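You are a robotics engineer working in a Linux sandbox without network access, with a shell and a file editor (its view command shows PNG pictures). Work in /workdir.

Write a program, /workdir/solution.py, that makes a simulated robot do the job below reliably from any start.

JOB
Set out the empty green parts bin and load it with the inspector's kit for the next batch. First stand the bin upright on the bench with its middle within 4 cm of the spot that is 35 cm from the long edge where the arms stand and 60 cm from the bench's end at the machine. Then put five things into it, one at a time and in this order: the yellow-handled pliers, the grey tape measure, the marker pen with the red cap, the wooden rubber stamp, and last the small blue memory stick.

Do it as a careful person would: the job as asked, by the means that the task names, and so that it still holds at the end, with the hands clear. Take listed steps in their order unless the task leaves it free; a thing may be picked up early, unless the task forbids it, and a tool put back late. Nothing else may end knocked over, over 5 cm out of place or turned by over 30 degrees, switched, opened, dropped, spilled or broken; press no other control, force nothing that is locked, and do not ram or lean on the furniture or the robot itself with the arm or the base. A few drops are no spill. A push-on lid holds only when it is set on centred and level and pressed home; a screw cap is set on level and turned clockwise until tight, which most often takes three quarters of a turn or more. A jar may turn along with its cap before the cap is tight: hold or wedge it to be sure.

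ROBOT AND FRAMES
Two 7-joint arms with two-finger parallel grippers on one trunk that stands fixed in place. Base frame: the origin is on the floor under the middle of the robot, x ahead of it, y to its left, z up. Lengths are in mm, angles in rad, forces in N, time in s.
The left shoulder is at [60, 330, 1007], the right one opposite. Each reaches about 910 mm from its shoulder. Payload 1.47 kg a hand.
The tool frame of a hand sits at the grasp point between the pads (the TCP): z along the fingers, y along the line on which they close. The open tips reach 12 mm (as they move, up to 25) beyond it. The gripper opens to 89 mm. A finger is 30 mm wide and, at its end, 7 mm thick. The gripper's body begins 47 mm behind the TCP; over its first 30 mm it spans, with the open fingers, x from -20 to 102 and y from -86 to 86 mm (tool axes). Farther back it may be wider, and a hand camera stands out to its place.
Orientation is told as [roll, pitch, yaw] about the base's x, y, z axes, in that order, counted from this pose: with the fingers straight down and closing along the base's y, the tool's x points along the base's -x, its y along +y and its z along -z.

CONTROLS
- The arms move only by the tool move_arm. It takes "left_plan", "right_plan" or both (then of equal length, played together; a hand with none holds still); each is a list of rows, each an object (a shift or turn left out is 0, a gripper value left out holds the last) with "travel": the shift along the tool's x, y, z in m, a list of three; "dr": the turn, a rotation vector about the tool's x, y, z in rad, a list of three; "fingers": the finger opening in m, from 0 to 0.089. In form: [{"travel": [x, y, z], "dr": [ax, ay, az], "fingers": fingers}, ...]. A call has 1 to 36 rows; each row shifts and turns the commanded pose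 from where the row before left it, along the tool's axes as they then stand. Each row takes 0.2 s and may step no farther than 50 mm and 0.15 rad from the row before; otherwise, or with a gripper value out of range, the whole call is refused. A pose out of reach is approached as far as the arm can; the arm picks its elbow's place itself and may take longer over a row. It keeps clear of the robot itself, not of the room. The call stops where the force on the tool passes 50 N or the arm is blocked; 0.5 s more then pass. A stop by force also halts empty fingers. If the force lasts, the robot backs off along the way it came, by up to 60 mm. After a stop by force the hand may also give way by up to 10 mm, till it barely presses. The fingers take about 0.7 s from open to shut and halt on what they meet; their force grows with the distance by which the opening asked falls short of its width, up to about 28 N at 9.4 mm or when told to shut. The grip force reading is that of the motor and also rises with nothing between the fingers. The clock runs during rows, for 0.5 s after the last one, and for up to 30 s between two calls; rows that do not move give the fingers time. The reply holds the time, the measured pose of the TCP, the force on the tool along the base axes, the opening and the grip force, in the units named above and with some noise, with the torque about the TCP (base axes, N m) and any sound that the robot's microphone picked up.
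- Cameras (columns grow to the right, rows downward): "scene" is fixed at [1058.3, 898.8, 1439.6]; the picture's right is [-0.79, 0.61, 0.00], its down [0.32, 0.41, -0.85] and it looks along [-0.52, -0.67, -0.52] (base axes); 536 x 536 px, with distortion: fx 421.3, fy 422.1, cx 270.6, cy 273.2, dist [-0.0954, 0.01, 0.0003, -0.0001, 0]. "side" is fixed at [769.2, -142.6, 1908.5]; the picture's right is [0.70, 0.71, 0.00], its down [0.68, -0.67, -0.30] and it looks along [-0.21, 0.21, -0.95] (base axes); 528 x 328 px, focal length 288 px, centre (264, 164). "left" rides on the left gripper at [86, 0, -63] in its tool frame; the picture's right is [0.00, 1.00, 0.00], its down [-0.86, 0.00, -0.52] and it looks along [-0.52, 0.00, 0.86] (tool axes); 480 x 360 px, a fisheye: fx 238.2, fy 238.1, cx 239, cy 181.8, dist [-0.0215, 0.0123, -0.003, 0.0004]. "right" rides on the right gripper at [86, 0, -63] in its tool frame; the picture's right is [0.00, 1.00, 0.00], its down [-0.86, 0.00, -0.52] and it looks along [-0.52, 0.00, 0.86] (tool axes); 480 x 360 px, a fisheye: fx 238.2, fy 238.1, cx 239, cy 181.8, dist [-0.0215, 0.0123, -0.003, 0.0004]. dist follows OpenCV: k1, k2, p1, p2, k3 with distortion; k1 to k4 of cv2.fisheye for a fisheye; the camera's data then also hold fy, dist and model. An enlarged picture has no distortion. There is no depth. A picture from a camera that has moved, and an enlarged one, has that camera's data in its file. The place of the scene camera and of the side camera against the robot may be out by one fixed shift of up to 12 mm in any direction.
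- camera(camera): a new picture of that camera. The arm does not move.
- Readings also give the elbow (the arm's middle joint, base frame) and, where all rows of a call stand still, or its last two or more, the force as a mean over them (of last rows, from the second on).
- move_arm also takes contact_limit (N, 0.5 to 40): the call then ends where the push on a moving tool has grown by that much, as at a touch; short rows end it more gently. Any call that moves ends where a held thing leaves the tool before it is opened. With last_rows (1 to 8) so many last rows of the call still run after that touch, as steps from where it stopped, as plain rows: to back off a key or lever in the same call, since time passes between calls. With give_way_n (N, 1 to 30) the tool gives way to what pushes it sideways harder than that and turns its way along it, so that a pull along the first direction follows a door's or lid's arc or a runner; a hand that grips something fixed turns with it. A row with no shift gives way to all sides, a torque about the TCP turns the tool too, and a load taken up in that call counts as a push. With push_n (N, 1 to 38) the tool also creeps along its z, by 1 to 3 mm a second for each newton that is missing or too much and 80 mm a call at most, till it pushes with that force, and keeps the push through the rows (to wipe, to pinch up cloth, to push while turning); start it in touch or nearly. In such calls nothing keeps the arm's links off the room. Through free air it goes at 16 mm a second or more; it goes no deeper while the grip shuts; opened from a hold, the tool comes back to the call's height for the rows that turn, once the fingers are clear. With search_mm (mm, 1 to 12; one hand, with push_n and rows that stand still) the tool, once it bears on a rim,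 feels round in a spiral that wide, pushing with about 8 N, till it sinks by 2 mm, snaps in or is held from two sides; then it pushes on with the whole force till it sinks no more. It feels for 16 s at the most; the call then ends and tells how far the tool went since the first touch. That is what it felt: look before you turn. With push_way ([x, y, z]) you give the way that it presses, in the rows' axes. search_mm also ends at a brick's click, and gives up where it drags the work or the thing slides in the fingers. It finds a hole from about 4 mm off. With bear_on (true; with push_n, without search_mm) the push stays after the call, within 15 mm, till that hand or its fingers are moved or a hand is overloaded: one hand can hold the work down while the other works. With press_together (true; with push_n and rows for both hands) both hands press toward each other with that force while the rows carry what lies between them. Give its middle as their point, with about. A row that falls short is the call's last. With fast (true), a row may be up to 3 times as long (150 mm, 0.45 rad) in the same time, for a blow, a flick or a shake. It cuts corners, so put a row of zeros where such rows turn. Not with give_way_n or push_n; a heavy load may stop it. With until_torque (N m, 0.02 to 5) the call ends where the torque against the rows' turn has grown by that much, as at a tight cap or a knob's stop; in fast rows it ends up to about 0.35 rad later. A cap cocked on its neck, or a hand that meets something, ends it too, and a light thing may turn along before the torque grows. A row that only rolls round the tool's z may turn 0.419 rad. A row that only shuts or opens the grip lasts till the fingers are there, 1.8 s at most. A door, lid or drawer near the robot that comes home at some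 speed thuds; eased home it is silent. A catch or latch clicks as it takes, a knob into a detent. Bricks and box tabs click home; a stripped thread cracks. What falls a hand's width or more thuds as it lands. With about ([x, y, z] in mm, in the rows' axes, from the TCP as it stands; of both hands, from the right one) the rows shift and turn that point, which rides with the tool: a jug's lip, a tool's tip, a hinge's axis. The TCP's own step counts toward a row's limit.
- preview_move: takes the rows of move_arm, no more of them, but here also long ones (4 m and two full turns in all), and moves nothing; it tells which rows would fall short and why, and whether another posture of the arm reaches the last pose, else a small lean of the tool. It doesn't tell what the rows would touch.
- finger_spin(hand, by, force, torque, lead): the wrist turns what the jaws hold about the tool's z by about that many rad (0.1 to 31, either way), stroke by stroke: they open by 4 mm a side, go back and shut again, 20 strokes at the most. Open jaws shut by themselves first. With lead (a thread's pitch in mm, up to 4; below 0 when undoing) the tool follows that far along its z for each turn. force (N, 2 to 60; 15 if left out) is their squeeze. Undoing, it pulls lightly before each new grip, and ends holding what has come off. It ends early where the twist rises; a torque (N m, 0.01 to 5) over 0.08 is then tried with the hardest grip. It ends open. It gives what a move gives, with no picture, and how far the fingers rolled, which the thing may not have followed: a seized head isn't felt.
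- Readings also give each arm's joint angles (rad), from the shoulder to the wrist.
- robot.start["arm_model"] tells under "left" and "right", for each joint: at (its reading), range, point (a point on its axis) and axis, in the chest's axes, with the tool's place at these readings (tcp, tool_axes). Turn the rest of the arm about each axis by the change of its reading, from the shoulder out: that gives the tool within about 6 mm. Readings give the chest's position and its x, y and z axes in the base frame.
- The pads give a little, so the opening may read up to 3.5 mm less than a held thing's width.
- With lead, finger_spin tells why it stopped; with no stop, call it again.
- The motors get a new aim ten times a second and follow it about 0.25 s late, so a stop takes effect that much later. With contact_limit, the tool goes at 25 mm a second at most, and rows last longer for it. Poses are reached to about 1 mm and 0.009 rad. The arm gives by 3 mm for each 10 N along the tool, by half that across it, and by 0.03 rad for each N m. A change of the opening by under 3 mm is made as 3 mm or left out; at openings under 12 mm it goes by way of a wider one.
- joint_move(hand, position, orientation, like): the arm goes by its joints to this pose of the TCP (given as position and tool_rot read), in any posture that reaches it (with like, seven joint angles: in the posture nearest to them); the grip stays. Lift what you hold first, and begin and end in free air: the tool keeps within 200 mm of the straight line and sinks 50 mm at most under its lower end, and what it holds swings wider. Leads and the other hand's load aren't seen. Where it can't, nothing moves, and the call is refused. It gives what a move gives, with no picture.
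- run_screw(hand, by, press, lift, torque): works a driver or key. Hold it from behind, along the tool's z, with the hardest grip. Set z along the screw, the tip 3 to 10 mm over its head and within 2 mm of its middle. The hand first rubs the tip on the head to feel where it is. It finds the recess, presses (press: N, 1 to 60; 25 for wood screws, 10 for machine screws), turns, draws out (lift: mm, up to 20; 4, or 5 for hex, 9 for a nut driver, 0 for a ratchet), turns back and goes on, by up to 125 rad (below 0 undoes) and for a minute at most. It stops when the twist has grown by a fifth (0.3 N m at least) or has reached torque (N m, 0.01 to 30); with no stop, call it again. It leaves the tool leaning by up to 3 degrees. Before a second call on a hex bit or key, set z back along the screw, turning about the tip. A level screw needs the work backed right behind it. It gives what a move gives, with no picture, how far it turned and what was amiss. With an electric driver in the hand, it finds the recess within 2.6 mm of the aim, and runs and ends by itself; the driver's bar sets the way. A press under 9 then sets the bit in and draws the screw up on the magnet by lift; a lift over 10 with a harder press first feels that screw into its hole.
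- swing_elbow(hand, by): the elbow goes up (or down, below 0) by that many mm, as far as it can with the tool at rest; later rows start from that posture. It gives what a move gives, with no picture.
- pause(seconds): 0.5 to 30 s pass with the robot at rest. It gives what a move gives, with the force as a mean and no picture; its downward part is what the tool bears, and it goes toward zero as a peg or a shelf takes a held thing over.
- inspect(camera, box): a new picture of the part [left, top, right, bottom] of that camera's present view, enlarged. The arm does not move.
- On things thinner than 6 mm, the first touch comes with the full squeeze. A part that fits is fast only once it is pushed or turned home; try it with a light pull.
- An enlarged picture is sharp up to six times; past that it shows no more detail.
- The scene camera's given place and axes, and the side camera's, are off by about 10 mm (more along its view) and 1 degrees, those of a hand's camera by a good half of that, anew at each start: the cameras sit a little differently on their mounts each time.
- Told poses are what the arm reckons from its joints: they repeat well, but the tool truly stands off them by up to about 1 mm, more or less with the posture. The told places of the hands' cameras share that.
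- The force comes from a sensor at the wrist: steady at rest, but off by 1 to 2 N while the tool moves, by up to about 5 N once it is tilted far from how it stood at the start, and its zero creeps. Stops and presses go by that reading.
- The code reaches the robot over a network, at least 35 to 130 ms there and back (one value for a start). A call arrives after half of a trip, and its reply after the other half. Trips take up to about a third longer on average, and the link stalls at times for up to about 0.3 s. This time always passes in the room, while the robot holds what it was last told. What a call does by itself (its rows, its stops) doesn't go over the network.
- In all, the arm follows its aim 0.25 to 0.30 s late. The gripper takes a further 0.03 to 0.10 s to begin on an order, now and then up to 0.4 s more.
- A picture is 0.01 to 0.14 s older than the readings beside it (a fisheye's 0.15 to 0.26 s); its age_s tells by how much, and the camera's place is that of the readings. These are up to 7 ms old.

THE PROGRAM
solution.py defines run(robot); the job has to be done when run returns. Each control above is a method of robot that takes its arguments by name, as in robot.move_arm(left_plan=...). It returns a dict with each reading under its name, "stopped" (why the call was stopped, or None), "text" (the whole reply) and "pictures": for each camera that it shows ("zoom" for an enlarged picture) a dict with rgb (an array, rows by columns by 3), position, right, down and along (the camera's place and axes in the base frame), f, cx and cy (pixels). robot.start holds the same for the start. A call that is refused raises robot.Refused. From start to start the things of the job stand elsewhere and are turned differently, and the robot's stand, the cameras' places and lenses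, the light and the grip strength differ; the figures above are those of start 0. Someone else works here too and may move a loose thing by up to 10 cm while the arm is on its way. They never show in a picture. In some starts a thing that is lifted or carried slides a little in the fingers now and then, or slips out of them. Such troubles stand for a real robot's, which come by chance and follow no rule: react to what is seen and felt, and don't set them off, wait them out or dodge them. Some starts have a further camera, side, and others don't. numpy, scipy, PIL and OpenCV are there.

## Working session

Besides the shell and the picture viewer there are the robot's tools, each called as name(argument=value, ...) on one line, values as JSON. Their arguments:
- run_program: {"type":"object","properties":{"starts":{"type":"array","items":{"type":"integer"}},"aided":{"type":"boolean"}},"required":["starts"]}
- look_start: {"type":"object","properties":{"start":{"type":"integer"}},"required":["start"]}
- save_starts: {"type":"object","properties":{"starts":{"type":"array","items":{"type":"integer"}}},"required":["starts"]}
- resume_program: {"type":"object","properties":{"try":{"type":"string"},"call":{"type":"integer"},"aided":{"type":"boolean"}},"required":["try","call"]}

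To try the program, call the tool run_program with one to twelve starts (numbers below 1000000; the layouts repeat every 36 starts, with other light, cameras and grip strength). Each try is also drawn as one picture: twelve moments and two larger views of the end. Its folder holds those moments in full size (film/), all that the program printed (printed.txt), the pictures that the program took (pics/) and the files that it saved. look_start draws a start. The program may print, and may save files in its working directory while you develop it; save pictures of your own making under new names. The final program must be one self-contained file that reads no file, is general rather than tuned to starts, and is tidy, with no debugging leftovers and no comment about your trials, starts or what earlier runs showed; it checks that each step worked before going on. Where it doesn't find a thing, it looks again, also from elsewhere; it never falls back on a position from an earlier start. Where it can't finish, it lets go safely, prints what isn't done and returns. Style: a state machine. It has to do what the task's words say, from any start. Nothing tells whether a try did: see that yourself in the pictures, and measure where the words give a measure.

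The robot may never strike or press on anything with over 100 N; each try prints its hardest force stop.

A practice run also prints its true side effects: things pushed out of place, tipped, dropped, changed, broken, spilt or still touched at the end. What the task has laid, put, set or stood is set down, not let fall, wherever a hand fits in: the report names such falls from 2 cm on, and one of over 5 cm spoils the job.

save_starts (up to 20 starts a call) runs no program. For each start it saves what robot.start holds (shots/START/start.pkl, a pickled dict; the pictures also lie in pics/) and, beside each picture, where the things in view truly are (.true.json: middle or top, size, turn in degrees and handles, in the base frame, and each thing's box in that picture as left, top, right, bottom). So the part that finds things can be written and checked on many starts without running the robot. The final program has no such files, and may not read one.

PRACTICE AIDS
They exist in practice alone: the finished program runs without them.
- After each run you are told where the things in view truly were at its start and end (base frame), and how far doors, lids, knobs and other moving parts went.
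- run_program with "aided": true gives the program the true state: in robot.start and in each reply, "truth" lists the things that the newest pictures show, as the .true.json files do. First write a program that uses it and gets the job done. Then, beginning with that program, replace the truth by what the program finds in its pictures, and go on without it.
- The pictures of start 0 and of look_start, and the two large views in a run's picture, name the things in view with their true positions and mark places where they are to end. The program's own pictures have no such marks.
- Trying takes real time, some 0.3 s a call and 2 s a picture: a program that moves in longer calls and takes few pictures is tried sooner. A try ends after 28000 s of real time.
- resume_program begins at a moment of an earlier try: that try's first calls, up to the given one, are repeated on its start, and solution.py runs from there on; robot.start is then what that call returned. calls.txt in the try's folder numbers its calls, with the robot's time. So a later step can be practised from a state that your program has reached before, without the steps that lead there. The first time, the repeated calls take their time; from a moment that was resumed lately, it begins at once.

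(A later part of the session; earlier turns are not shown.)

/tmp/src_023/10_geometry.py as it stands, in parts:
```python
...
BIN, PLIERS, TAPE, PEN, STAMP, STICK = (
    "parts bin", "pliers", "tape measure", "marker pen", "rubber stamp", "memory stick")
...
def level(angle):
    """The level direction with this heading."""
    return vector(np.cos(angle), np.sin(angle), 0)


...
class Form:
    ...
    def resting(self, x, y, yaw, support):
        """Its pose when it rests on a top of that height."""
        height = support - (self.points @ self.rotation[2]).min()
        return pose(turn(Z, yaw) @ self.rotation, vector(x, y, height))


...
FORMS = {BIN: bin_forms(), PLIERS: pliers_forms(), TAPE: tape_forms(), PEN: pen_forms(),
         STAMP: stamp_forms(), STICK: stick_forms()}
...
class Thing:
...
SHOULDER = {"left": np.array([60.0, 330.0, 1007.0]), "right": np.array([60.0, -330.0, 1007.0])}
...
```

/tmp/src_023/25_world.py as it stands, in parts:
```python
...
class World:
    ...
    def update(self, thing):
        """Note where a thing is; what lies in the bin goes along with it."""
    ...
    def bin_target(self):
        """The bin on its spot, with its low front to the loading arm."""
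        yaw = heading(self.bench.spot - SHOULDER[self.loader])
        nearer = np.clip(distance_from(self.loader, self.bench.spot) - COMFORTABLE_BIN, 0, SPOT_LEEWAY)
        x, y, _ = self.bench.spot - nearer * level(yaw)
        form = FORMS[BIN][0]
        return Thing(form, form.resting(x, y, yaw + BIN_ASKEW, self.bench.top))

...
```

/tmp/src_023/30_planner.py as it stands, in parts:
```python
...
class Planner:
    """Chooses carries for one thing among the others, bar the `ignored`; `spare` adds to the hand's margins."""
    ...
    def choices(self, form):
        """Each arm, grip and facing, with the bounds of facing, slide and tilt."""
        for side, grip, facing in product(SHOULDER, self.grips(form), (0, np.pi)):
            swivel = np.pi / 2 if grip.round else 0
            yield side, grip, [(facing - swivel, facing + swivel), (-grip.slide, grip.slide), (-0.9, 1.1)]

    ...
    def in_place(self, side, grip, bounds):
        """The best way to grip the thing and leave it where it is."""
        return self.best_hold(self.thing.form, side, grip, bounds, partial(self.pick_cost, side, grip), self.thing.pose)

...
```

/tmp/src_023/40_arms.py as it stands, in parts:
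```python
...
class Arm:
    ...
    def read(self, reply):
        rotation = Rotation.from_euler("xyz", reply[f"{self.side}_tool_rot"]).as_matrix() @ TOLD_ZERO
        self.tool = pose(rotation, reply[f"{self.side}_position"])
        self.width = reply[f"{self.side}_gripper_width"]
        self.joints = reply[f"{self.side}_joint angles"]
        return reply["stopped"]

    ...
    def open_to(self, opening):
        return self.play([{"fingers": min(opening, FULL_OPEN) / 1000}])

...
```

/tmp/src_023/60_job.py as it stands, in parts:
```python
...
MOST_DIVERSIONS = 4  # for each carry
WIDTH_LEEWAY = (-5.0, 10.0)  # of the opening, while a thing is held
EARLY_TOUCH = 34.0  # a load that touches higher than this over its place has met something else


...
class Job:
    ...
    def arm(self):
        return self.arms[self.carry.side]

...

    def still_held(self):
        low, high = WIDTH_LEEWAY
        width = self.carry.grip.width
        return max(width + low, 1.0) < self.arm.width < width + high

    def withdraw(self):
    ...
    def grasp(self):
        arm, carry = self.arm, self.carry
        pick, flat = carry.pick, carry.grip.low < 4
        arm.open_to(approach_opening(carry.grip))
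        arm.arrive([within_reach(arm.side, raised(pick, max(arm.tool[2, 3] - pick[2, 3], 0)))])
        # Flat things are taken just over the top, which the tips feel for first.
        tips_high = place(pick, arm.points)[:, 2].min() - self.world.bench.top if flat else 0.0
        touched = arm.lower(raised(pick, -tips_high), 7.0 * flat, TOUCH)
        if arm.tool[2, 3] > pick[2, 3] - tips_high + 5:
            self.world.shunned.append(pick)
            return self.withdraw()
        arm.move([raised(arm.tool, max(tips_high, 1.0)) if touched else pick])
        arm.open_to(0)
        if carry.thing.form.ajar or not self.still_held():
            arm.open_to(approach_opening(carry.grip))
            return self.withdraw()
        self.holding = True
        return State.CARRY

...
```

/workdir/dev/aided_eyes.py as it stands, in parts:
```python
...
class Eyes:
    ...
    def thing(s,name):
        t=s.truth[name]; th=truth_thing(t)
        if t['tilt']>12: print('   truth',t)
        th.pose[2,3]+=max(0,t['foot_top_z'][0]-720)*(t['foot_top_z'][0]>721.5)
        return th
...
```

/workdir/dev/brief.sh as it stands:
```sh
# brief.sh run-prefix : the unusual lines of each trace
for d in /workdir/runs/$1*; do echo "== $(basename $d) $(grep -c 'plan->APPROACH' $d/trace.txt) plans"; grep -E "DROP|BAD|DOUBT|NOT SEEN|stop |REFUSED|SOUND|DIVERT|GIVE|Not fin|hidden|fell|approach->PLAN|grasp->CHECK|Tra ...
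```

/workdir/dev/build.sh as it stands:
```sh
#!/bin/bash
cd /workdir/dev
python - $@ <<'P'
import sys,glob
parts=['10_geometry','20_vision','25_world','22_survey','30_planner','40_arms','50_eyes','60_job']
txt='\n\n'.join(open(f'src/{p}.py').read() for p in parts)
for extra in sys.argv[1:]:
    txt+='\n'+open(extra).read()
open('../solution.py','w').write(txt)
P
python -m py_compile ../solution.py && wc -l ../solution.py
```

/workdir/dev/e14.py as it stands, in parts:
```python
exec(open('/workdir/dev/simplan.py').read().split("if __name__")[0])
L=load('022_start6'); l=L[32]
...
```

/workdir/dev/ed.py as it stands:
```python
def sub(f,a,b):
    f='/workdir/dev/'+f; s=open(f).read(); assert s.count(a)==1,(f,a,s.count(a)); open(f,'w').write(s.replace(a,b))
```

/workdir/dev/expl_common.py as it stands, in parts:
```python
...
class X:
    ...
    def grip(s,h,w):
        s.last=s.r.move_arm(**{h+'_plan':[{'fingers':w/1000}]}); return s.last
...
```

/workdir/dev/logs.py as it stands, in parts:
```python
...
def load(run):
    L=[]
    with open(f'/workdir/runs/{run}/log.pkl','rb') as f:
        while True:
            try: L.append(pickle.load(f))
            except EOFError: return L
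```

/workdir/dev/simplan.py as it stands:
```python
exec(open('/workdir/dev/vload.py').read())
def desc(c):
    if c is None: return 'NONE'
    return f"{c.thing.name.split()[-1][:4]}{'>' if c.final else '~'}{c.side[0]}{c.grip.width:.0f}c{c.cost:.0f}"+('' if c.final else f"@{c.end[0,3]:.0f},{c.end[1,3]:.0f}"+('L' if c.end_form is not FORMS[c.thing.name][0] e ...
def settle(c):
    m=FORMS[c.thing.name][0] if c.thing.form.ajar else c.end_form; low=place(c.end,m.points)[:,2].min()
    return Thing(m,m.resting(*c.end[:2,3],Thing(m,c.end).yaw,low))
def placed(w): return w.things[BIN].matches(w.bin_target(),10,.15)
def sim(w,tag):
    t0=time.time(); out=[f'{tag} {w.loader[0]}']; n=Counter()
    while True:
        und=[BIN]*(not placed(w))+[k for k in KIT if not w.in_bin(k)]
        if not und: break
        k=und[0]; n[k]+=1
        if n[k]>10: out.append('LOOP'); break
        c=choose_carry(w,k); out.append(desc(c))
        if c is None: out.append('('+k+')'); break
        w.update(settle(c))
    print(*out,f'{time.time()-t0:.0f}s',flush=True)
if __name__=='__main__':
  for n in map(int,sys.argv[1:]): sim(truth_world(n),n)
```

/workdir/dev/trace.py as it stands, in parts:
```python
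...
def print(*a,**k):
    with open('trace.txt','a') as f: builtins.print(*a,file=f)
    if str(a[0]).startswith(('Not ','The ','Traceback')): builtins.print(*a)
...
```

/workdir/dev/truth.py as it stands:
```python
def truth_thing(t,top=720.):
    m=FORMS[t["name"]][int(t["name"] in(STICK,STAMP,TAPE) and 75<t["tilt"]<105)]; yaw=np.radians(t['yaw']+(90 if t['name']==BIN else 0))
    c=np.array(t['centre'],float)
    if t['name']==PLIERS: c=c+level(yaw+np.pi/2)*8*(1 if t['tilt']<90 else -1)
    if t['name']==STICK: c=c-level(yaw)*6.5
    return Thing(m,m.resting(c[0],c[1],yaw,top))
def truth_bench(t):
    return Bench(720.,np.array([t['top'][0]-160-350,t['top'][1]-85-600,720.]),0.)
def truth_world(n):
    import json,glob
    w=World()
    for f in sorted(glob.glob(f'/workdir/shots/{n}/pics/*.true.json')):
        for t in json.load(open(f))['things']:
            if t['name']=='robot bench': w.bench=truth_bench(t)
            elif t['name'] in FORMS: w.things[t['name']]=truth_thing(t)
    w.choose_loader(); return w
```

run_program(starts=[312,313,314,315,316,317,318,319,320,321,322,323], aided=true)

```text
start 312: the program ran to its end; ended at 502 s after 262 calls; force stops 0; side effects: none; picture: runs/025_start312/film.png
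truly, at the start (base frame, mm): parts bin middle [855.0, 216.0, 782.0], turned -95.0 degrees; robot bench top [1000.0, 135.0, 720.0], turned 180.0 degrees; pliers middle [584.0, -88.0, 728.0], turned -47.0 degrees; tape measure middle [902.0, -173.0, 753.0], turned 179.0 degrees; marker pen middle [723.0, -297.0, 729.0], turned 61.0 degrees; rubber stamp middle [616.0, 105.0, 759.0], turned -74.0 degrees; memory stick middle [757.0, -112.0, 724.0], turned -21.0 degrees
truly, at the end (base frame, mm): parts bin middle [817.0, 37.0, 782.0], turned -70.0 degrees; robot bench top [1000.0, 135.0, 720.0], turned 180.0 degrees; pliers middle [834.0, 59.0, 732.0], turned 167.0 degrees; tape measure middle [761.0, -11.0, 757.0], turned 158.0 degrees; marker pen middle [835.0, 54.0, 747.0], turned 54.0 degrees; rubber stamp middle [744.0, 37.0, 763.0], turned -21.0 degrees; memory stick middle [813.0, 59.0, 747.0], turned 56.0 degrees
The bin stands on its spot, with the kit in it.

start 313: the program ran to its end; ended at 559 s after 285 calls; force stops 0; side effects: none; picture: runs/025_start313/film.png
truly, at the start (base frame, mm): parts bin middle [805.0, 224.0, 782.0], turned -90.0 degrees; robot bench top [1000.0, 135.0, 720.0], turned 180.0 degrees; pliers middle [609.0, -3.0, 728.0], turned 180.0 degrees; tape measure middle [865.0, -234.0, 753.0], turned 102.0 degrees; marker pen middle [624.0, -264.0, 729.0], turned -53.0 degrees; rubber stamp middle [563.0, 93.0, 759.0], turned -61.0 degrees; memory stick middle [823.0, -127.0, 724.0], turned -177.0 degrees
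truly, at the end (base frame, mm): parts bin middle [815.0, 36.0, 782.0], turned -70.0 degrees; robot bench top [1000.0, 135.0, 720.0], turned 180.0 degrees; pliers middle [834.0, 56.0, 732.0], turned 166.0 degrees; tape measure middle [762.0, -11.0, 757.0], turned 158.0 degrees; marker pen middle [835.0, 49.0, 747.0], turned 53.0 degrees; rubber stamp middle [744.0, 36.0, 763.0], turned -21.0 degrees; memory stick middle [802.0, 45.0, 745.0], turned -119.0 degrees
The bin stands on its spot, with the kit in it.

start 314: the program ran to its end; ended at 547 s after 281 calls; force stops 0; side effects: none; picture: runs/025_start314/film.png
truly, at the start (base frame, mm): parts bin middle [801.0, 217.0, 782.0], turned -168.0 degrees; robot bench top [1000.0, 85.0, 720.0], turned 180.0 degrees; pliers middle [600.0, -53.0, 728.0], turned -19.0 degrees; tape measure middle [837.0, -220.0, 753.0], turned 89.0 degrees; marker pen middle [665.0, -352.0, 729.0], turned 94.0 degrees; rubber stamp middle [560.0, 54.0, 759.0], turned 12.0 degrees; memory stick middle [708.0, -173.0, 724.0], turned -168.0 degrees
truly, at the end (base frame, mm): parts bin middle [817.0, -10.0, 782.0], turned -73.0 degrees; robot bench top [1000.0, 85.0, 720.0], turned 180.0 degrees; pliers middle [837.0, 9.0, 732.0], turned 164.0 degrees; tape measure middle [761.0, -55.0, 757.0], turned 155.0 degrees; marker pen middle [839.0, 2.0, 747.0], turned 54.0 degrees; rubber stamp middle [746.0, -8.0, 763.0], turned -24.0 degrees; memory stick middle [808.0, -5.0, 742.0], turned -124.0 degrees
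The bin stands on its spot, with the kit in it.

start 315: the program ran to its end; ended at 500 s after 268 calls; force stops 0; side effects: none; picture: runs/025_start315/film.png
truly, at the start (base frame, mm): parts bin middle [750.0, 335.0, 782.0], turned -90.0 degrees; robot bench top [1000.0, 135.0, 720.0], turned 180.0 degrees; pliers middle [537.0, -39.0, 728.0], turned -99.0 degrees; tape measure middle [784.0, -118.0, 753.0], turned -131.0 degrees; marker pen middle [598.0, -239.0, 729.0], turned 93.0 degrees; rubber stamp middle [556.0, 141.0, 759.0], turned 124.0 degrees; memory stick middle [681.0, -61.0, 724.0], turned -12.0 degrees
truly, at the end (base frame, mm): parts bin middle [816.0, 37.0, 782.0], turned -70.0 degrees; robot bench top [1000.0, 135.0, 720.0], turned 180.0 degrees; pliers middle [833.0, 58.0, 732.0], turned 167.0 degrees; tape measure middle [760.0, -10.0, 757.0], turned 158.0 degrees; marker pen middle [834.0, 53.0, 748.0], turned 51.0 degrees; rubber stamp middle [745.0, 38.0, 763.0], turned 160.0 degrees; memory stick middle [807.0, 48.0, 746.0], turned -125.0 degrees
The parts bin slipped out of the fingers.
The tape measure slipped out of the fingers.
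The bin stands on its spot, with the kit in it.

start 316: the program ran to its end; ended at 649 s after 338 calls; force stops 0; side effects: none; picture: runs/025_start316/film.png
truly, at the start (base frame, mm): parts bin middle [827.0, 302.0, 782.0], turned 174.0 degrees; robot bench top [1000.0, 135.0, 720.0], turned 180.0 degrees; pliers middle [607.0, 76.0, 728.0], turned 19.0 degrees; tape measure middle [828.0, -160.0, 753.0], turned 139.0 degrees; marker pen middle [660.0, -266.0, 729.0], turned -4.0 degrees; rubber stamp middle [582.0, 183.0, 759.0], turned 19.0 degrees; memory stick middle [746.0, -107.0, 724.0], turned 155.0 degrees
truly, at the end (base frame, mm): parts bin middle [818.0, 39.0, 782.0], turned -70.0 degrees; robot bench top [1000.0, 135.0, 720.0], turned 180.0 degrees; pliers middle [835.0, 59.0, 732.0], turned 166.0 degrees; tape measure middle [765.0, -10.0, 757.0], turned 158.0 degrees; marker pen middle [839.0, 53.0, 747.0], turned 54.0 degrees; rubber stamp middle [747.0, 38.0, 763.0], turned -20.0 degrees; memory stick middle [810.0, 49.0, 742.0], turned -127.0 degrees
The parts bin slipped out of the fingers.
The pliers slipped out of the fingers.
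The bin stands on its spot, with the kit in it.

start 317: the program ran to its end; ended at 538 s after 280 calls; force stops 0; side effects: none; picture: runs/025_start317/film.png
truly, at the start (base frame, mm): parts bin middle [904.0, 171.0, 782.0], turned 91.0 degrees; robot bench top [1000.0, 85.0, 720.0], turned 180.0 degrees; pliers middle [651.0, -100.0, 728.0], turned 71.0 degrees; tape measure middle [874.0, -237.0, 753.0], turned 160.0 degrees; marker pen middle [658.0, -387.0, 729.0], turned -147.0 degrees; rubber stamp middle [523.0, 27.0, 759.0], turned -110.0 degrees; memory stick middle [774.0, -180.0, 724.0], turned -38.0 degrees
truly, at the end (base frame, mm): parts bin middle [817.0, -12.0, 782.0], turned -73.0 degrees; robot bench top [1000.0, 85.0, 720.0], turned 180.0 degrees; pliers middle [834.0, 9.0, 732.0], turned 165.0 degrees; tape measure middle [761.0, -58.0, 757.0], turned 155.0 degrees; marker pen middle [828.0, 8.0, 747.0], turned -125.0 degrees; rubber stamp middle [743.0, -11.0, 763.0], turned -24.0 degrees; memory stick middle [806.0, 9.0, 745.0], turned 62.0 degrees
The parts bin slipped out of the fingers.
The tape measure slipped out of the fingers.
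The bin stands on its spot, with the kit in it.

start 318: the program ran to its end; ended at 477 s after 239 calls; force stops 0; side effects: none; picture: runs/025_start318/film.png
truly, at the start (base frame, mm): parts bin middle [763.0, 143.0, 782.0], turned 95.0 degrees; robot bench top [1000.0, 85.0, 720.0], turned 180.0 degrees; pliers middle [555.0, -100.0, 728.0], turned 50.0 degrees; tape measure middle [808.0, -308.0, 753.0], turned 64.0 degrees; marker pen middle [623.0, -351.0, 729.0], turned -180.0 degrees; rubber stamp middle [535.0, 54.0, 759.0], turned 150.0 degrees; memory stick middle [673.0, -200.0, 724.0], turned -51.0 degrees
truly, at the end (base frame, mm): parts bin middle [818.0, -11.0, 782.0], turned -73.0 degrees; robot bench top [1000.0, 85.0, 720.0], turned 180.0 degrees; pliers middle [836.0, 7.0, 732.0], turned 163.0 degrees; tape measure middle [762.0, -56.0, 757.0], turned -25.0 degrees; marker pen middle [839.0, 0.0, 747.0], turned 53.0 degrees; rubber stamp middle [747.0, -9.0, 763.0], turned 156.0 degrees; memory stick middle [814.0, 3.0, 743.0], turned 57.0 degrees
The bin stands on its spot, with the kit in it.

start 319: the program ran to its end; ended at 440 s after 217 calls; force stops 0; side effects: none; picture: runs/025_start319/film.png
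truly, at the start (base frame, mm): parts bin middle [784.0, 188.0, 782.0], turned -89.0 degrees; robot bench top [1000.0, 35.0, 720.0], turned -180.0 degrees; pliers middle [600.0, -16.0, 728.0], turned 144.0 degrees; tape measure middle [828.0, -259.0, 753.0], turned -13.0 degrees; marker pen middle [655.0, -358.0, 729.0], turned 92.0 degrees; rubber stamp middle [596.0, 104.0, 759.0], turned 161.0 degrees; memory stick middle [726.0, -212.0, 724.0], turned 56.0 degrees
truly, at the end (base frame, mm): parts bin middle [830.0, -48.0, 782.0], turned -76.0 degrees; robot bench top [1000.0, 35.0, 720.0], turned -180.0 degrees; pliers middle [851.0, -31.0, 732.0], turned 161.0 degrees; tape measure middle [771.0, -91.0, 757.0], turned -28.0 degrees; marker pen middle [819.0, -9.0, 741.0], turned 33.0 degrees; rubber stamp middle [811.0, -67.0, 763.0], turned -26.0 degrees; memory stick middle [856.0, -23.0, 743.0], turned 53.0 degrees
The bin stands on its spot, with the kit in it.

start 320: the program ran to its end; ended at 564 s after 291 calls; force stops 0; side effects: none; picture: runs/025_start320/film.png
truly, at the start (base frame, mm): parts bin middle [806.0, 303.0, 782.0], turned 174.0 degrees; robot bench top [1000.0, 85.0, 720.0], turned 180.0 degrees; pliers middle [570.0, -78.0, 728.0], turned 48.0 degrees; tape measure middle [873.0, -237.0, 753.0], turned -94.0 degrees; marker pen middle [627.0, -333.0, 729.0], turned -146.0 degrees; rubber stamp middle [531.0, 68.0, 759.0], turned -85.0 degrees; memory stick middle [684.0, -197.0, 724.0], turned -14.0 degrees
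truly, at the end (base frame, mm): parts bin middle [818.0, -17.0, 782.0], turned -74.0 degrees; robot bench top [1000.0, 85.0, 720.0], turned 180.0 degrees; pliers middle [837.0, 11.0, 732.0], turned 162.0 degrees; tape measure middle [760.0, -61.0, 757.0], turned -25.0 degrees; marker pen middle [833.0, 2.0, 747.0], turned -126.0 degrees; rubber stamp middle [746.0, -13.0, 763.0], turned -25.0 degrees; memory stick middle [808.0, 8.0, 745.0], turned 58.0 degrees
The tape measure slipped out of the fingers.
The bin stands on its spot, with the kit in it.

start 321: the program ran to its end; ended at 415 s after 216 calls; force stops 0; side effects: none; picture: runs/025_start321/film.png
truly, at the start (base frame, mm): parts bin middle [820.0, 110.0, 782.0], turned -6.0 degrees; robot bench top [1000.0, 35.0, 720.0], turned 180.0 degrees; pliers middle [564.0, -218.0, 728.0], turned -122.0 degrees; tape measure middle [842.0, -296.0, 753.0], turned 153.0 degrees; marker pen middle [711.0, -378.0, 729.0], turned -142.0 degrees; rubber stamp middle [548.0, -54.0, 759.0], turned 89.0 degrees; memory stick middle [758.0, -242.0, 724.0], turned 6.0 degrees
truly, at the end (base frame, mm): parts bin middle [834.0, -55.0, 782.0], turned -76.0 degrees; robot bench top [1000.0, 35.0, 720.0], turned 180.0 degrees; pliers middle [855.0, -38.0, 732.0], turned 160.0 degrees; tape measure middle [776.0, -97.0, 757.0], turned 151.0 degrees; marker pen middle [846.0, -37.0, 747.0], turned -129.0 degrees; rubber stamp middle [763.0, -49.0, 763.0], turned 153.0 degrees; memory stick middle [829.0, -32.0, 745.0], turned 53.0 degrees
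The bin stands on its spot, with the kit in it.

start 322: the program ran to its end; ended at 550 s after 278 calls; force stops 0; side effects: none; picture: runs/025_start322/film.png
truly, at the start (base frame, mm): parts bin middle [887.0, 176.0, 782.0], turned 155.0 degrees; robot bench top [1000.0, 135.0, 720.0], turned 180.0 degrees; pliers middle [566.0, -99.0, 728.0], turned -98.0 degrees; tape measure middle [791.0, -148.0, 753.0], turned -90.0 degrees; marker pen middle [611.0, -318.0, 729.0], turned -132.0 degrees; rubber stamp middle [579.0, 51.0, 759.0], turned -175.0 degrees; memory stick middle [671.0, -122.0, 724.0], turned 83.0 degrees
truly, at the end (base frame, mm): parts bin middle [814.0, 41.0, 782.0], turned -69.0 degrees; robot bench top [1000.0, 135.0, 720.0], turned 180.0 degrees; pliers middle [831.0, 64.0, 732.0], turned 166.0 degrees; tape measure middle [761.0, -7.0, 757.0], turned 160.0 degrees; marker pen middle [837.0, 57.0, 746.0], turned 54.0 degrees; rubber stamp middle [744.0, 42.0, 763.0], turned 159.0 degrees; memory stick middle [811.0, 61.0, 743.0], turned 58.0 degrees
The parts bin slipped out of the fingers.
The marker pen slipped out of the fingers.
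The bin stands on its spot, with the kit in it.

start 323: the program ran to its end; ended at 449 s after 225 calls; force stops 0; side effects: none; picture: runs/025_start323/film.png
truly, at the start (base frame, mm): parts bin middle [791.0, 344.0, 782.0], turned -3.0 degrees; robot bench top [1000.0, 135.0, 720.0], turned 180.0 degrees; pliers middle [521.0, -13.0, 728.0], turned -87.0 degrees; tape measure middle [755.0, -190.0, 753.0], turned -115.0 degrees; marker pen middle [629.0, -212.0, 729.0], turned 78.0 degrees; rubber stamp middle [610.0, 203.0, 759.0], turned -179.0 degrees; memory stick middle [668.0, -27.0, 724.0], turned 20.0 degrees
truly, at the end (base frame, mm): parts bin middle [816.0, 36.0, 782.0], turned -70.0 degrees; robot bench top [1000.0, 135.0, 720.0], turned 180.0 degrees; pliers middle [834.0, 59.0, 732.0], turned 166.0 degrees; tape measure middle [760.0, -11.0, 757.0], turned 158.0 degrees; marker pen middle [836.0, 52.0, 747.0], turned 54.0 degrees; rubber stamp middle [744.0, 37.0, 763.0], turned 160.0 degrees; memory stick middle [805.0, 48.0, 745.0], turned -112.0 degrees
The bin stands on its spot, with the kit in it.
```

```bash
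cd /workdir/dev; sh brief.sh 025 | grep -v "stick f1"; for s in 300 302 310; do grep -B6 -A7 "grasp->CHECK" ../runs/024_start$s/trace.txt | cut -c1-160; echo; done
```

```text
== 025_start312 9 plans
   see13 DOUBT stamp 0.42 [15. -8.  0.] 0.36 err(0.2,-0.6,-1) tilt0
== 025_start313 11 plans
[331s #155] approach->PLAN  cpu0
   let go at [-0.  -0.3 22.7] w 69.8
== 025_start314 11 plans
[280s #127] approach->PLAN  cpu0
== 025_start315 11 plans
   stop left [785.6 243.4 873.2] row 8 (left hand): LEFT
   stop right [ 706.2 -150.2  817.3] row 4 (right hand): LEFT
   see32 DOUBT measure 0.60 [ 7. 18.  0.] -0.03 err(0.6,-1.5,0) tilt1
[432s #227] approach->PLAN  cpu0
   see34 DOUBT measure 0.61 [ 7. 16.  0.] -0.04 err(0.4,0.6,1) tilt1
[444s #235] approach->PLAN  cpu0
== 025_start316 14 plans
[145s #60] grasp->CHECK width 24.8 off [ -7.2  -0.3 131.1] cpu0
   stop left [753.5 336.3 901.5] row 6 (left hand): LEFT
   let go at [-0.2 -0.8 20.5] w 2.9
   stop left [593.8  76.3 868.1] row 5 (left hand): LEFT
== 025_start317 11 plans
   stop left [721.5 179.1 879.8] row 19 (left hand): LEFT
   stop left [721.5 179.2 884.5] row 1 (left hand): LEFT
   let go at [ 0.5  0.2 20.7] w 2.9
   stop right [ 802.3 -227.7  836.7] row 5 (right hand): LEFT
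   see32 DOUBT measure 0.58 [16. 25.  0.] -0.08 err(0.2,-0.7,1) tilt1
[439s #224] approach->PLAN  cpu0
== 025_start318 8 plans
== 025_start319 7 plans
== 025_start320 12 plans
[278s #128] approach->PLAN  cpu0
   stop right [ 789.6 -242.5  946.2] row 7 (right hand): LEFT
   see20 measure f1 0.94 (rival 0.34) [ 769. -268.  735.] moved 62.5 2.64  err(0.4,-0.9,1) tilt90
[307s #146] plan->APPROACH measure f1 right w70 final=False cost 2.4 from [ 769. -268.  735.] to [ 781. -255.  753.] cpu2
   see21 measure f1 0.94 (rival 0.17) [ 769. -268.  735.] moved 0.3 0.03  err(0.2,-0.6,-1) tilt90
[420s #207] grasp->CHECK width 38.9 off [  0.2   0.1 100.1] cpu0
== 025_start321 7 plans
[363s #184] plan->APPROACH stick f0 right w18 final=True cost 10.3 from [ 751. -244.  724.] to [832. -42. 758.] cpu0
== 025_start322 11 plans
   stop left [805.4 121.8 870.9] row 10 (left hand): LEFT
   see15 DOUBT stamp 0.55 [24.  2.  0.] 0.00 err(0.6,0.0,1) tilt0
[339s #161] grasp->CHECK width 38.4 off [  0.    1.9 113.1] cpu0
   stop right [ 603.1 -374.2  774. ] row 1 (right hand): LEFT
   see30 DOUBT stamp 0.53 [28.  2.  0.] 0.02 err(1.0,0.6,0) tilt0
   see36 DOUBT measure 0.63 [17. 23.  0.] 0.04 err(1.0,1.8,0) tilt1
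[492s #245] approach->PLAN  cpu0
== 025_start323 8 plans
[195s #84] grasp->CHECK width 72.0 off [  0.1  -0.5 101.1] cpu0
   see8 stick f0 0.97 (rival 0.00) [ 748. -210.  726.] moved 1.6 0.02  err(-1.9,-0.9,-0) tilt0
[101s #40] grasp->CARRY width 17.9 off [ 0.3  0.1 -1.5] cpu0
   let go at [ 0.2  0.1 -1.8] w 17.9
   see9 stick f0 1.00 (rival 0.00) [ 741. -345.  726.] moved 2.1 0.01  err(-0.5,-0.1,0) tilt0
[123s #51] plan->APPROACH bin f0 left w3.0 final=True cost 1.9 from [750. 234. 784.] to [831. -51. 784.] cpu1
   see10 bin f0 0.98 (rival 0.78) [750. 234. 784.] moved 0.2 0.01  err(-0.1,-1.2,-0) tilt0
[149s #65] grasp->CHECK width 25.0 off [-0.3  0.1 99.8] cpu0
   see11 bin f0 0.95 (rival 0.48) [774. 183. 784.] moved 55.9 0.00  err(-1.1,-1.7,1) tilt0
[153s #69] plan->APPROACH bin f0 left w3.0 final=True cost 0.6 from [774. 183. 784.] to [831. -51. 784.] cpu1
   see12 bin f0 0.98 (rival 0.79) [775. 185. 784.] moved 1.6 0.00  err(-0.0,-0.4,0) tilt0
[169s #79] grasp->CARRY width 3.2 off [ 0.5 -0.1  0.4] cpu0
   let go at [ 0.8 -1.  -0.2] w 3.2
   see13 bin f0 1.01 (rival 0.77) [830. -56. 784.] moved 4.1 0.01  err(-0.7,-2.5,-0) tilt0
[190s #90] plan->APPROACH pliers f0 right w50 final=True cost 4.2 from [ 624. -132.  729.] to [847. -48. 745.] cpu0

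   see8 stick f0 0.96 (rival 0.00) [767. -99. 723.] moved 2.7 0.01  err(-2.7,1.3,0) tilt0
[104s #39] grasp->CARRY width 17.9 off [ 0.3 -0.1  2.4] cpu0
   let go at [-0.1 -0.1  2.6] w 17.9
   see9 stick f0 0.98 (rival 0.00) [ 779. -142.  723.] moved 2.9 0.01  err(-0.5,0.4,1) tilt0
[123s #51] plan->APPROACH bin f0 left w3.0 final=True cost 0.2 from [796. 373. 781.] to [816.  39. 781.] cpu1
   see10 bin f0 0.91 (rival 0.43) [795. 372. 781.] moved 2.1 0.01  err(-1.5,-0.9,-0) tilt0
[149s #64] grasp->CHECK width 24.9 off [-0.  -0.4 99.8] cpu0
   see11 bin f0 0.90 (rival 0.68) [762. 322. 781.] moved 59.4 0.01  err(0.2,-0.8,0) tilt0
[155s #68] plan->APPROACH bin f0 left w3.0 final=True cost 0.2 from [762. 322. 781.] to [816.  39. 781.] cpu1
   see12 bin f0 0.96 (rival 0.44) [760. 322. 781.] moved 2.0 0.01  err(-1.7,-1.0,1) tilt0
[173s #78] grasp->CARRY width 3.1 off [0.3 0.8 0.3] cpu0
   let go at [ 0.2 -0.9  0.5] w 2.8
   see13 bin f0 0.98 (rival 0.00) [816.  35. 781.] moved 1.9 0.01  err(-1.7,-1.7,-0) tilt0
   see13 DOUBT measure 0.70 [ 3. -3.  0.] 0.45 err(1.9,0.4,-4) tilt1

   pen f0 [ 640. -348.  727.] 50 err(-2.7,-0.1,-1) tilt0
   stamp f0 [626. 112. 757.] 30 err(0.1,-0.3,-0) tilt0
   stick f0 [ 764. -131.  723.] 20 err(0.4,-1.3,-1) tilt0
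   mounts {'left': array([ 1. , -9.2,  8.8,  5.3,  4.4,  2.1]), 'right': array([12. , -2.2, -4.8, -5.7,  0.1, 10.9])} cpu55
[54s #29] plan->APPROACH bin f0 left w3.0 final=True cost 0.2 from [751. 334. 781.] to [815.  38. 781.] cpu1
   see8 bin f0 0.95 (rival 0.48) [750. 334. 781.] moved 0.8 0.00  err(-0.2,-1.0,-0) tilt0
[114s #42] grasp->CHECK width 24.8 off [  0.4  -0.  100.6] cpu0
   see9 bin f0 0.88 (rival 0.46) [713. 385. 781.] moved 62.9 0.02  err(-1.4,-1.3,-1) tilt0
[118s #46] plan->APPROACH bin f0 left w3.0 final=True cost 0.2 from [713. 385. 781.] to [815.  38. 781.] cpu0
   see10 bin f0 0.94 (rival 0.49) [713. 385. 781.] moved 1.0 0.01  err(-0.6,-0.8,-1) tilt0
[134s #56] grasp->CARRY width 3.2 off [ 0.  -0.1  0.6] cpu0
   let go at [ 0.8 -1.1  3.7] w 2.9
   see11 bin f0 1.00 (rival 0.75) [815.  34. 781.] moved 2.8 0.00  err(-1.5,-2.1,0) tilt0
[157s #68] plan->APPROACH pliers f0 right w50 final=True cost 2.9 from [531. -42. 726.] to [831.  44. 742.] cpu0
```

```bash
cd /workdir/dev; grep -B5 -A12 "row 19" ../runs/025_start317/trace.txt | cut -c1-170; echo; tail -42 ../runs/025_start319/trace.txt | cut -c1-150; echo;  grep -B12 -A3 "row 7" ../runs/025_start320/trace.txt | cut -c1-170
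```

```text
   let go at [0.  0.8 0.8] w 53.6
   see9 pliers f0 0.89 (rival 0.60) [ 629. -125.  726.] moved 3.1 0.01  err(-0.7,0.4,0) tilt1
[124s #52] plan->APPROACH bin f0 left w3.0 final=False cost 2.1 from [906. 171. 781.] to [789. 145. 781.] cpu2
   see10 bin f0 1.00 (rival 0.45) [904. 170. 781.] moved 2.3 0.00  err(-0.4,-0.9,1) tilt0
[148s #64] grasp->CARRY width 3.1 off [-0.2  0.2 -0.3] cpu0
   stop left [721.5 179.1 879.8] stopped in row 19 (left hand): the held thing left the tool; the commanded pose is now the [0.1, 0.2, 0.6]
   NOT ARRIVED [722. 178. 881.] [722. 179. 880.] [-0.414, 1.225, 0.967, 0.883, -0.093, 1.388, -1.676]
The parts bin slipped out of the fingers.
   stop left [721.5 179.2 884.5] stopped in row 1 (left hand): the held thing left the tool; the commanded pose is now the  [0.1, -0.1, 0.3]
[161s #69] transport->CHECK width 6.0 off [ -3.7  -0.1 146.8] cpu0
   see11 bin f0 0.98 (rival 0.84) [780. 140. 781.] moved 10.4 0.00  err(-2.0,-1.3,1) tilt0
[168s #73] plan->APPROACH bin f0 left w3.0 final=True cost 0.3 from [780. 140. 781.] to [815. -10. 781.] cpu1
   see12 bin f0 0.92 (rival 0.43) [780. 141. 781.] moved 0.9 0.00  err(-2.3,-0.4,0) tilt0
[186s #83] grasp->CARRY width 3.1 off [ 0.7 -0.8  0.7] cpu0
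   let go at [ 0.5  0.2 20.7] w 2.9
   see13 bin f0 0.98 (rival 0.74) [814. -12. 781.] moved 2.1 0.00  err(-2.9,0.3,0) tilt0
[203s #94] plan->APPROACH pliers f0 right w50 final=True cost 2.8 from [ 629. -125.  726.] to [831.  -2. 742.] cpu0
   see14 pliers f0 0.91 (rival 0.60) [ 630. -125.  726.] moved 1.4 0.00  err(0.7,0.3,0) tilt1

   see8 bin f0 0.94 (rival 0.78) [785. 187. 784.] moved 1.3 0.00  err(0.8,-0.5,0) tilt0
[112s #42] grasp->CARRY width 3.2 off [-0.6  0.   0.2] cpu0
   let go at [-0.1  0.2  0.4] w 2.9
   see9 bin f0 0.99 (rival 0.76) [829. -50. 784.] moved 1.6 0.01  err(-0.7,-1.8,-0) tilt0
[134s #54] plan->APPROACH pliers f0 right w50 final=True cost 2.9 from [597. -23. 729.] to [847. -41. 745.] cpu0
   see10 pliers f0 0.92 (rival 0.58) [593. -23. 729.] moved 3.7 0.01  err(-2.0,-0.8,1) tilt1
[160s #67] grasp->CARRY width 49.9 off [ 0.1 -0.  -2.2] cpu0
   let go at [-0.1 -0.6 -2.9] w 49.9
   see13 pliers f0 0.96 (rival 0.61) [848. -39. 732.] moved 3.2 0.00 in err(-0.6,-0.2,-0) tilt1
   see13 bin f0 1.00 (rival 0.80) [827. -50. 784.] moved 1.9 0.00  err(-2.6,-1.8,-0) tilt0
[194s #84] plan->APPROACH measure f0 right w32 final=True cost 0.8 from [ 827. -260.  755.] to [770. -90. 758.] cpu0
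   see14 measure f0 0.96 (rival 0.04) [ 827. -261.  755.] moved 0.4 0.01  err(-1.3,-1.6,-0) tilt1
[212s #94] grasp->CARRY width 31.9 off [0.3 0.4 0.6] cpu0
   let go at [ 0.5 -0.1  1.3] w 31.9
   see17 measure f0 0.83 (rival 0.55) [770. -91. 758.] moved 1.5 0.01 in err(-0.6,-0.5,-0) tilt1
   see17 bin f0 0.99 (rival 0.40) [827. -51. 784.] moved 1.3 0.00  err(-3.3,-2.9,-0) tilt0
[243s #111] plan->APPROACH pen f0 right w17 final=True cost 1.7 from [ 652. -356.  730.] to [845. -31. 749.] cpu0
   see18 pen f0 0.95 (rival 0.72) [ 655. -358.  730.] moved 3.1 0.00  err(-0.1,-0.1,-1) tilt0
[262s #121] grasp->CARRY width 16.8 off [-0.2  0.2 -2.6] cpu0
   let go at [-0.8 -1.   5.8] w 16.8
   see21 pen f0 0.71 (rival 0.54) [818. -11. 747.] moved 33.9 0.33 in err(-1.2,-1.6,-2) tilt111
   see21 bin f0 0.99 (rival 0.78) [827. -50. 784.] moved 1.4 0.00  err(-2.8,-1.6,-0) tilt0
[293s #139] plan->APPROACH stamp f0 right w32 final=False cost 9.4 from [597. 104. 760.] to [597. 103. 760.] cpu2
   see22 stamp f0 0.94 (rival 0.38) [596. 102. 760.] moved 1.9 0.07  err(-0.2,-1.6,1) tilt0
[314s #150] grasp->CARRY width 29.9 off [ 0.  -0.1  0.3] cpu0
   let go at [-0.1 -0.1  0.6] w 29.9
   see23 stamp f0 0.97 (rival 0.00) [597. 103. 760.] moved 0.5 0.05  err(-0.5,-0.8,-1) tilt0
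[335s #161] plan->APPROACH stamp f0 right w32 final=True cost 9.4 from [597. 103. 760.] to [811. -67. 768.] cpu1
   see24 stamp f0 0.96 (rival 0.00) [596. 103. 760.] moved 1.0 0.01  err(-1.5,-1.0,-1) tilt0
[353s #171] grasp->CARRY width 31.3 off [0.1 0.3 0.2] cpu0
   let go at [ 0.4 -0.4  1.1] w 31.3
   see27 stamp f0 0.84 (rival 0.40) [810. -68. 763.] moved 0.9 0.15 in err(-0.9,-0.5,3) tilt0
   see27 bin f0 0.99 (rival 0.01) [827. -50. 784.] moved 0.6 0.00  err(-3.0,-2.1,-0) tilt0
[386s #188] plan->APPROACH stick f0 right w18 final=True cost 6.3 from [ 721. -218.  726.] to [851. -28. 756.] cpu0
   see28 stick f0 0.99 (rival 0.00) [ 722. -218.  726.] moved 1.4 0.01  err(-0.3,-1.1,0) tilt0
[403s #198] grasp->CARRY width 18.0 off [ 0.3 -0.3 -1.9] cpu0
   let go at [-0.2  0.  -9.3] w 18.0
   see31 stick f0 0.96 (rival 0.00) [852. -28. 743.] moved 1.2 0.03 in err(-0.4,0.1,-0) tilt4
   see31 bin f0 0.99 (rival 0.75) [827. -49. 784.] moved 0.7 0.00  err(-2.7,-1.5,-0) tilt0
[434s #215] plan->FINISH  cpu0
The bin stands on its spot, with the kit in it.
[440s #217] finish->DONE bin [827.3 -49.5 784. ] spot [841.4 -43.7 721.5] loaded 5 cpu0

[238s #108] grasp->CARRY width 50.0 off [ 0.1 -0.5 -0.5] cpu0
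   let go at [0.1 0.2 1.9] w 48.7
   see17 pliers f0 0.91 (rival 0.60) [837.   4. 730.] moved 9.2 0.03 in err(2.2,0.2,-0) tilt1
   see17 bin f0 0.92 (rival 0.74) [816. -18. 782.] moved 3.8 0.03  err(-2.0,-1.3,-0) tilt0
[271s #124] plan->APPROACH measure f0 right w71 final=False cost 4.5 from [ 876. -238.  753.] to [ 821. -252.  753.] cpu1
   see18 measure f0 1.00 (rival 0.67) [ 872. -238.  753.] moved 3.9 0.14  err(-0.7,-0.5,-1) tilt1
[278s #128] approach->PLAN  cpu0
[278s #128] plan->APPROACH measure f0 right w71 final=False cost 4.5 from [ 872. -238.  753.] to [ 821. -239.  753.] cpu2
   see19 measure f0 1.01 (rival 0.67) [ 873. -237.  753.] moved 0.4 0.01  err(-0.3,-0.5,0) tilt1
[294s #138] grasp->CARRY width 72.0 off [-0.4  0.1 -0.2] cpu0
The tape measure slipped out of the fingers.
[303s #142] transport->CHECK width 63.2 off [  0.5  -0.1 128.6] cpu0
   stop right [ 789.6 -242.5  946.2] stopped in row 7 (right hand): the held thing left the tool; the commanded pose is now the [0.1, 0.0, 0.4]
   NOT ARRIVED [ 781. -244.  951.] [ 790. -242.  946.] [0.367, 0.627, -0.302, 1.454, 0.159, 0.578, 0.07]
   see20 measure f1 0.94 (rival 0.34) [ 769. -268.  735.] moved 62.5 2.64  err(0.4,-0.9,1) tilt90
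[307s #146] plan->APPROACH measure f1 right w70 final=False cost 2.4 from [ 769. -268.  735.] to [ 781. -255.  753.] cpu2
```

```bash
cd /workdir/dev; python - <<'P'
from ed import sub
j='src/60_job.py'
sub(j,'''    def still_held(self):
        low, high = WIDTH_LEEWAY
        width = self.carry.grip.width
        return max(width + low, 1.0) < self.arm.width < width + high
''','''    def held_as_planned(self):
        low, high = WIDTH_LEEWAY
        width = self.carry.grip.width
        return max(width + low, SHUT) < self.arm.width < width + high

    def still_held(self):
        """A load that has only slid in the fingers keeps them from shutting."""
        if not self.held_as_planned():
            self.arm.open_to(0)
        return self.arm.width > SHUT
''')
sub(j,"if carry.thing.form.ajar or not self.still_held():","if carry.thing.form.ajar or not self.held_as_planned():")
sub(j,'''WIDTH_LEEWAY = (-5.0, 10.0)  # of the opening, while a thing is held
''','''WIDTH_LEEWAY = (-5.0, 10.0)  # of the opening, while a thing is held
SHUT = 1.0  # the most that empty fingers read
''')
P
cat > e15.py <<'P'
__name__='x'; exec(open('/workdir/dev/simplan.py').read())
if len(sys.argv)>2: exec(sys.argv[2])
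w0=truth_world(14); w0.update(w0.bin_target()); w0.things={k:w0.things[k] for k in (BIN,TAPE)}
for fi in map(int,sys.argv[1]):
  f=FORMS[TAPE][fi]
  for r in (860,880,900,920,940):
    row=[]
    for yaw in np.arange(0,np.pi,np.pi/8):
        w=replace(w0,things=dict(w0.things)); p=SHOULDER['right']+r*level(0.12); w.update(Thing(f,f.resting(p[0],p[1],yaw+0.12,720)))
        P=Planner(w,TAPE,-4.5); c=min((P.in_place(*ch) for ch in P.choices(f) if ch[0]=='right'),key=lambda c:c.cost); row.append(f'{c.cost:4.0f}/{c.grip.width}')
    print(fi,r,*row,flush=True)
P
OMP_NUM_THREADS=1 python e15.py 01
```

```text
0 860    0/32    1/32    8/32    4/71    4/71    4/71    8/32    1/32
0 880    1/32    2/32    9/32  129/71  126/71  129/71    9/32    2/32
0 900  118/32  124/32  131/32  154/71  151/71  154/71  131/32  124/32
0 920  142/32  148/32  156/32  178/71  175/71  178/71  156/32  148/32
0 940  166/32  172/32  180/32  202/71  199/71  202/71  180/32  172/32
1 860    1/67    1/67  142/70    1/70    0/70    1/70  139/70    1/67
1 880  119/67  124/67  165/70  119/70  114/70  119/70  163/70  124/67
1 900  143/67  148/67  190/70  143/70  138/70  143/70  187/70  148/67
1 920  168/67  172/67  214/70  168/70  162/70  168/70  212/70  172/67
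1 940  192/67  196/67  238/70  192/70  187/70  192/70  236/70  196/67
```

```bash
cd /workdir/dev; OMP_NUM_THREADS=1 python e15.py 1 "FORMS[TAPE][1].grips=tuple(replace(g,low=17) for g in FORMS[TAPE][1].grips)"; python - <<'P'
import json,glob,numpy as np
R=[]
for n in range(36):
    d={}
    for f in sorted(glob.glob(f'/workdir/shots/{n}/pics/*.true.json')):
        for t in json.load(open(f))['things']: d[t['name']]=t
    c=d['tape measure']['centre']; R.append(round(np.hypot(c[0]-60,c[1]+330)))
print(sorted(R))
P
```

```text
1 860    1/67    1/67  137/70    1/70    0/70    1/70  135/70    1/67
1 880  114/67  118/67  161/70  113/70    5/70  113/70  159/70  118/67
1 900  138/67  142/67  185/70  137/70  133/70  137/70  183/70  142/67
1 920  162/67  166/67  209/70  162/70  157/70  162/70  207/70  166/67
1 940  186/67  190/67  233/70  186/70  181/70  186/70  231/70  190/67
[701, 709, 712, 733, 737, 743, 748, 749, 749, 749, 752, 753, 754, 755, 766, 766, 767, 769, 771, 771, 779, 783, 785, 786, 787, 787, 791, 797, 803, 811, 818, 819, 824, 842, 857, 865]
```

```bash
cd /workdir/dev; ./build.sh truth.py trace.py
```

```text
2027 ../solution.py
```

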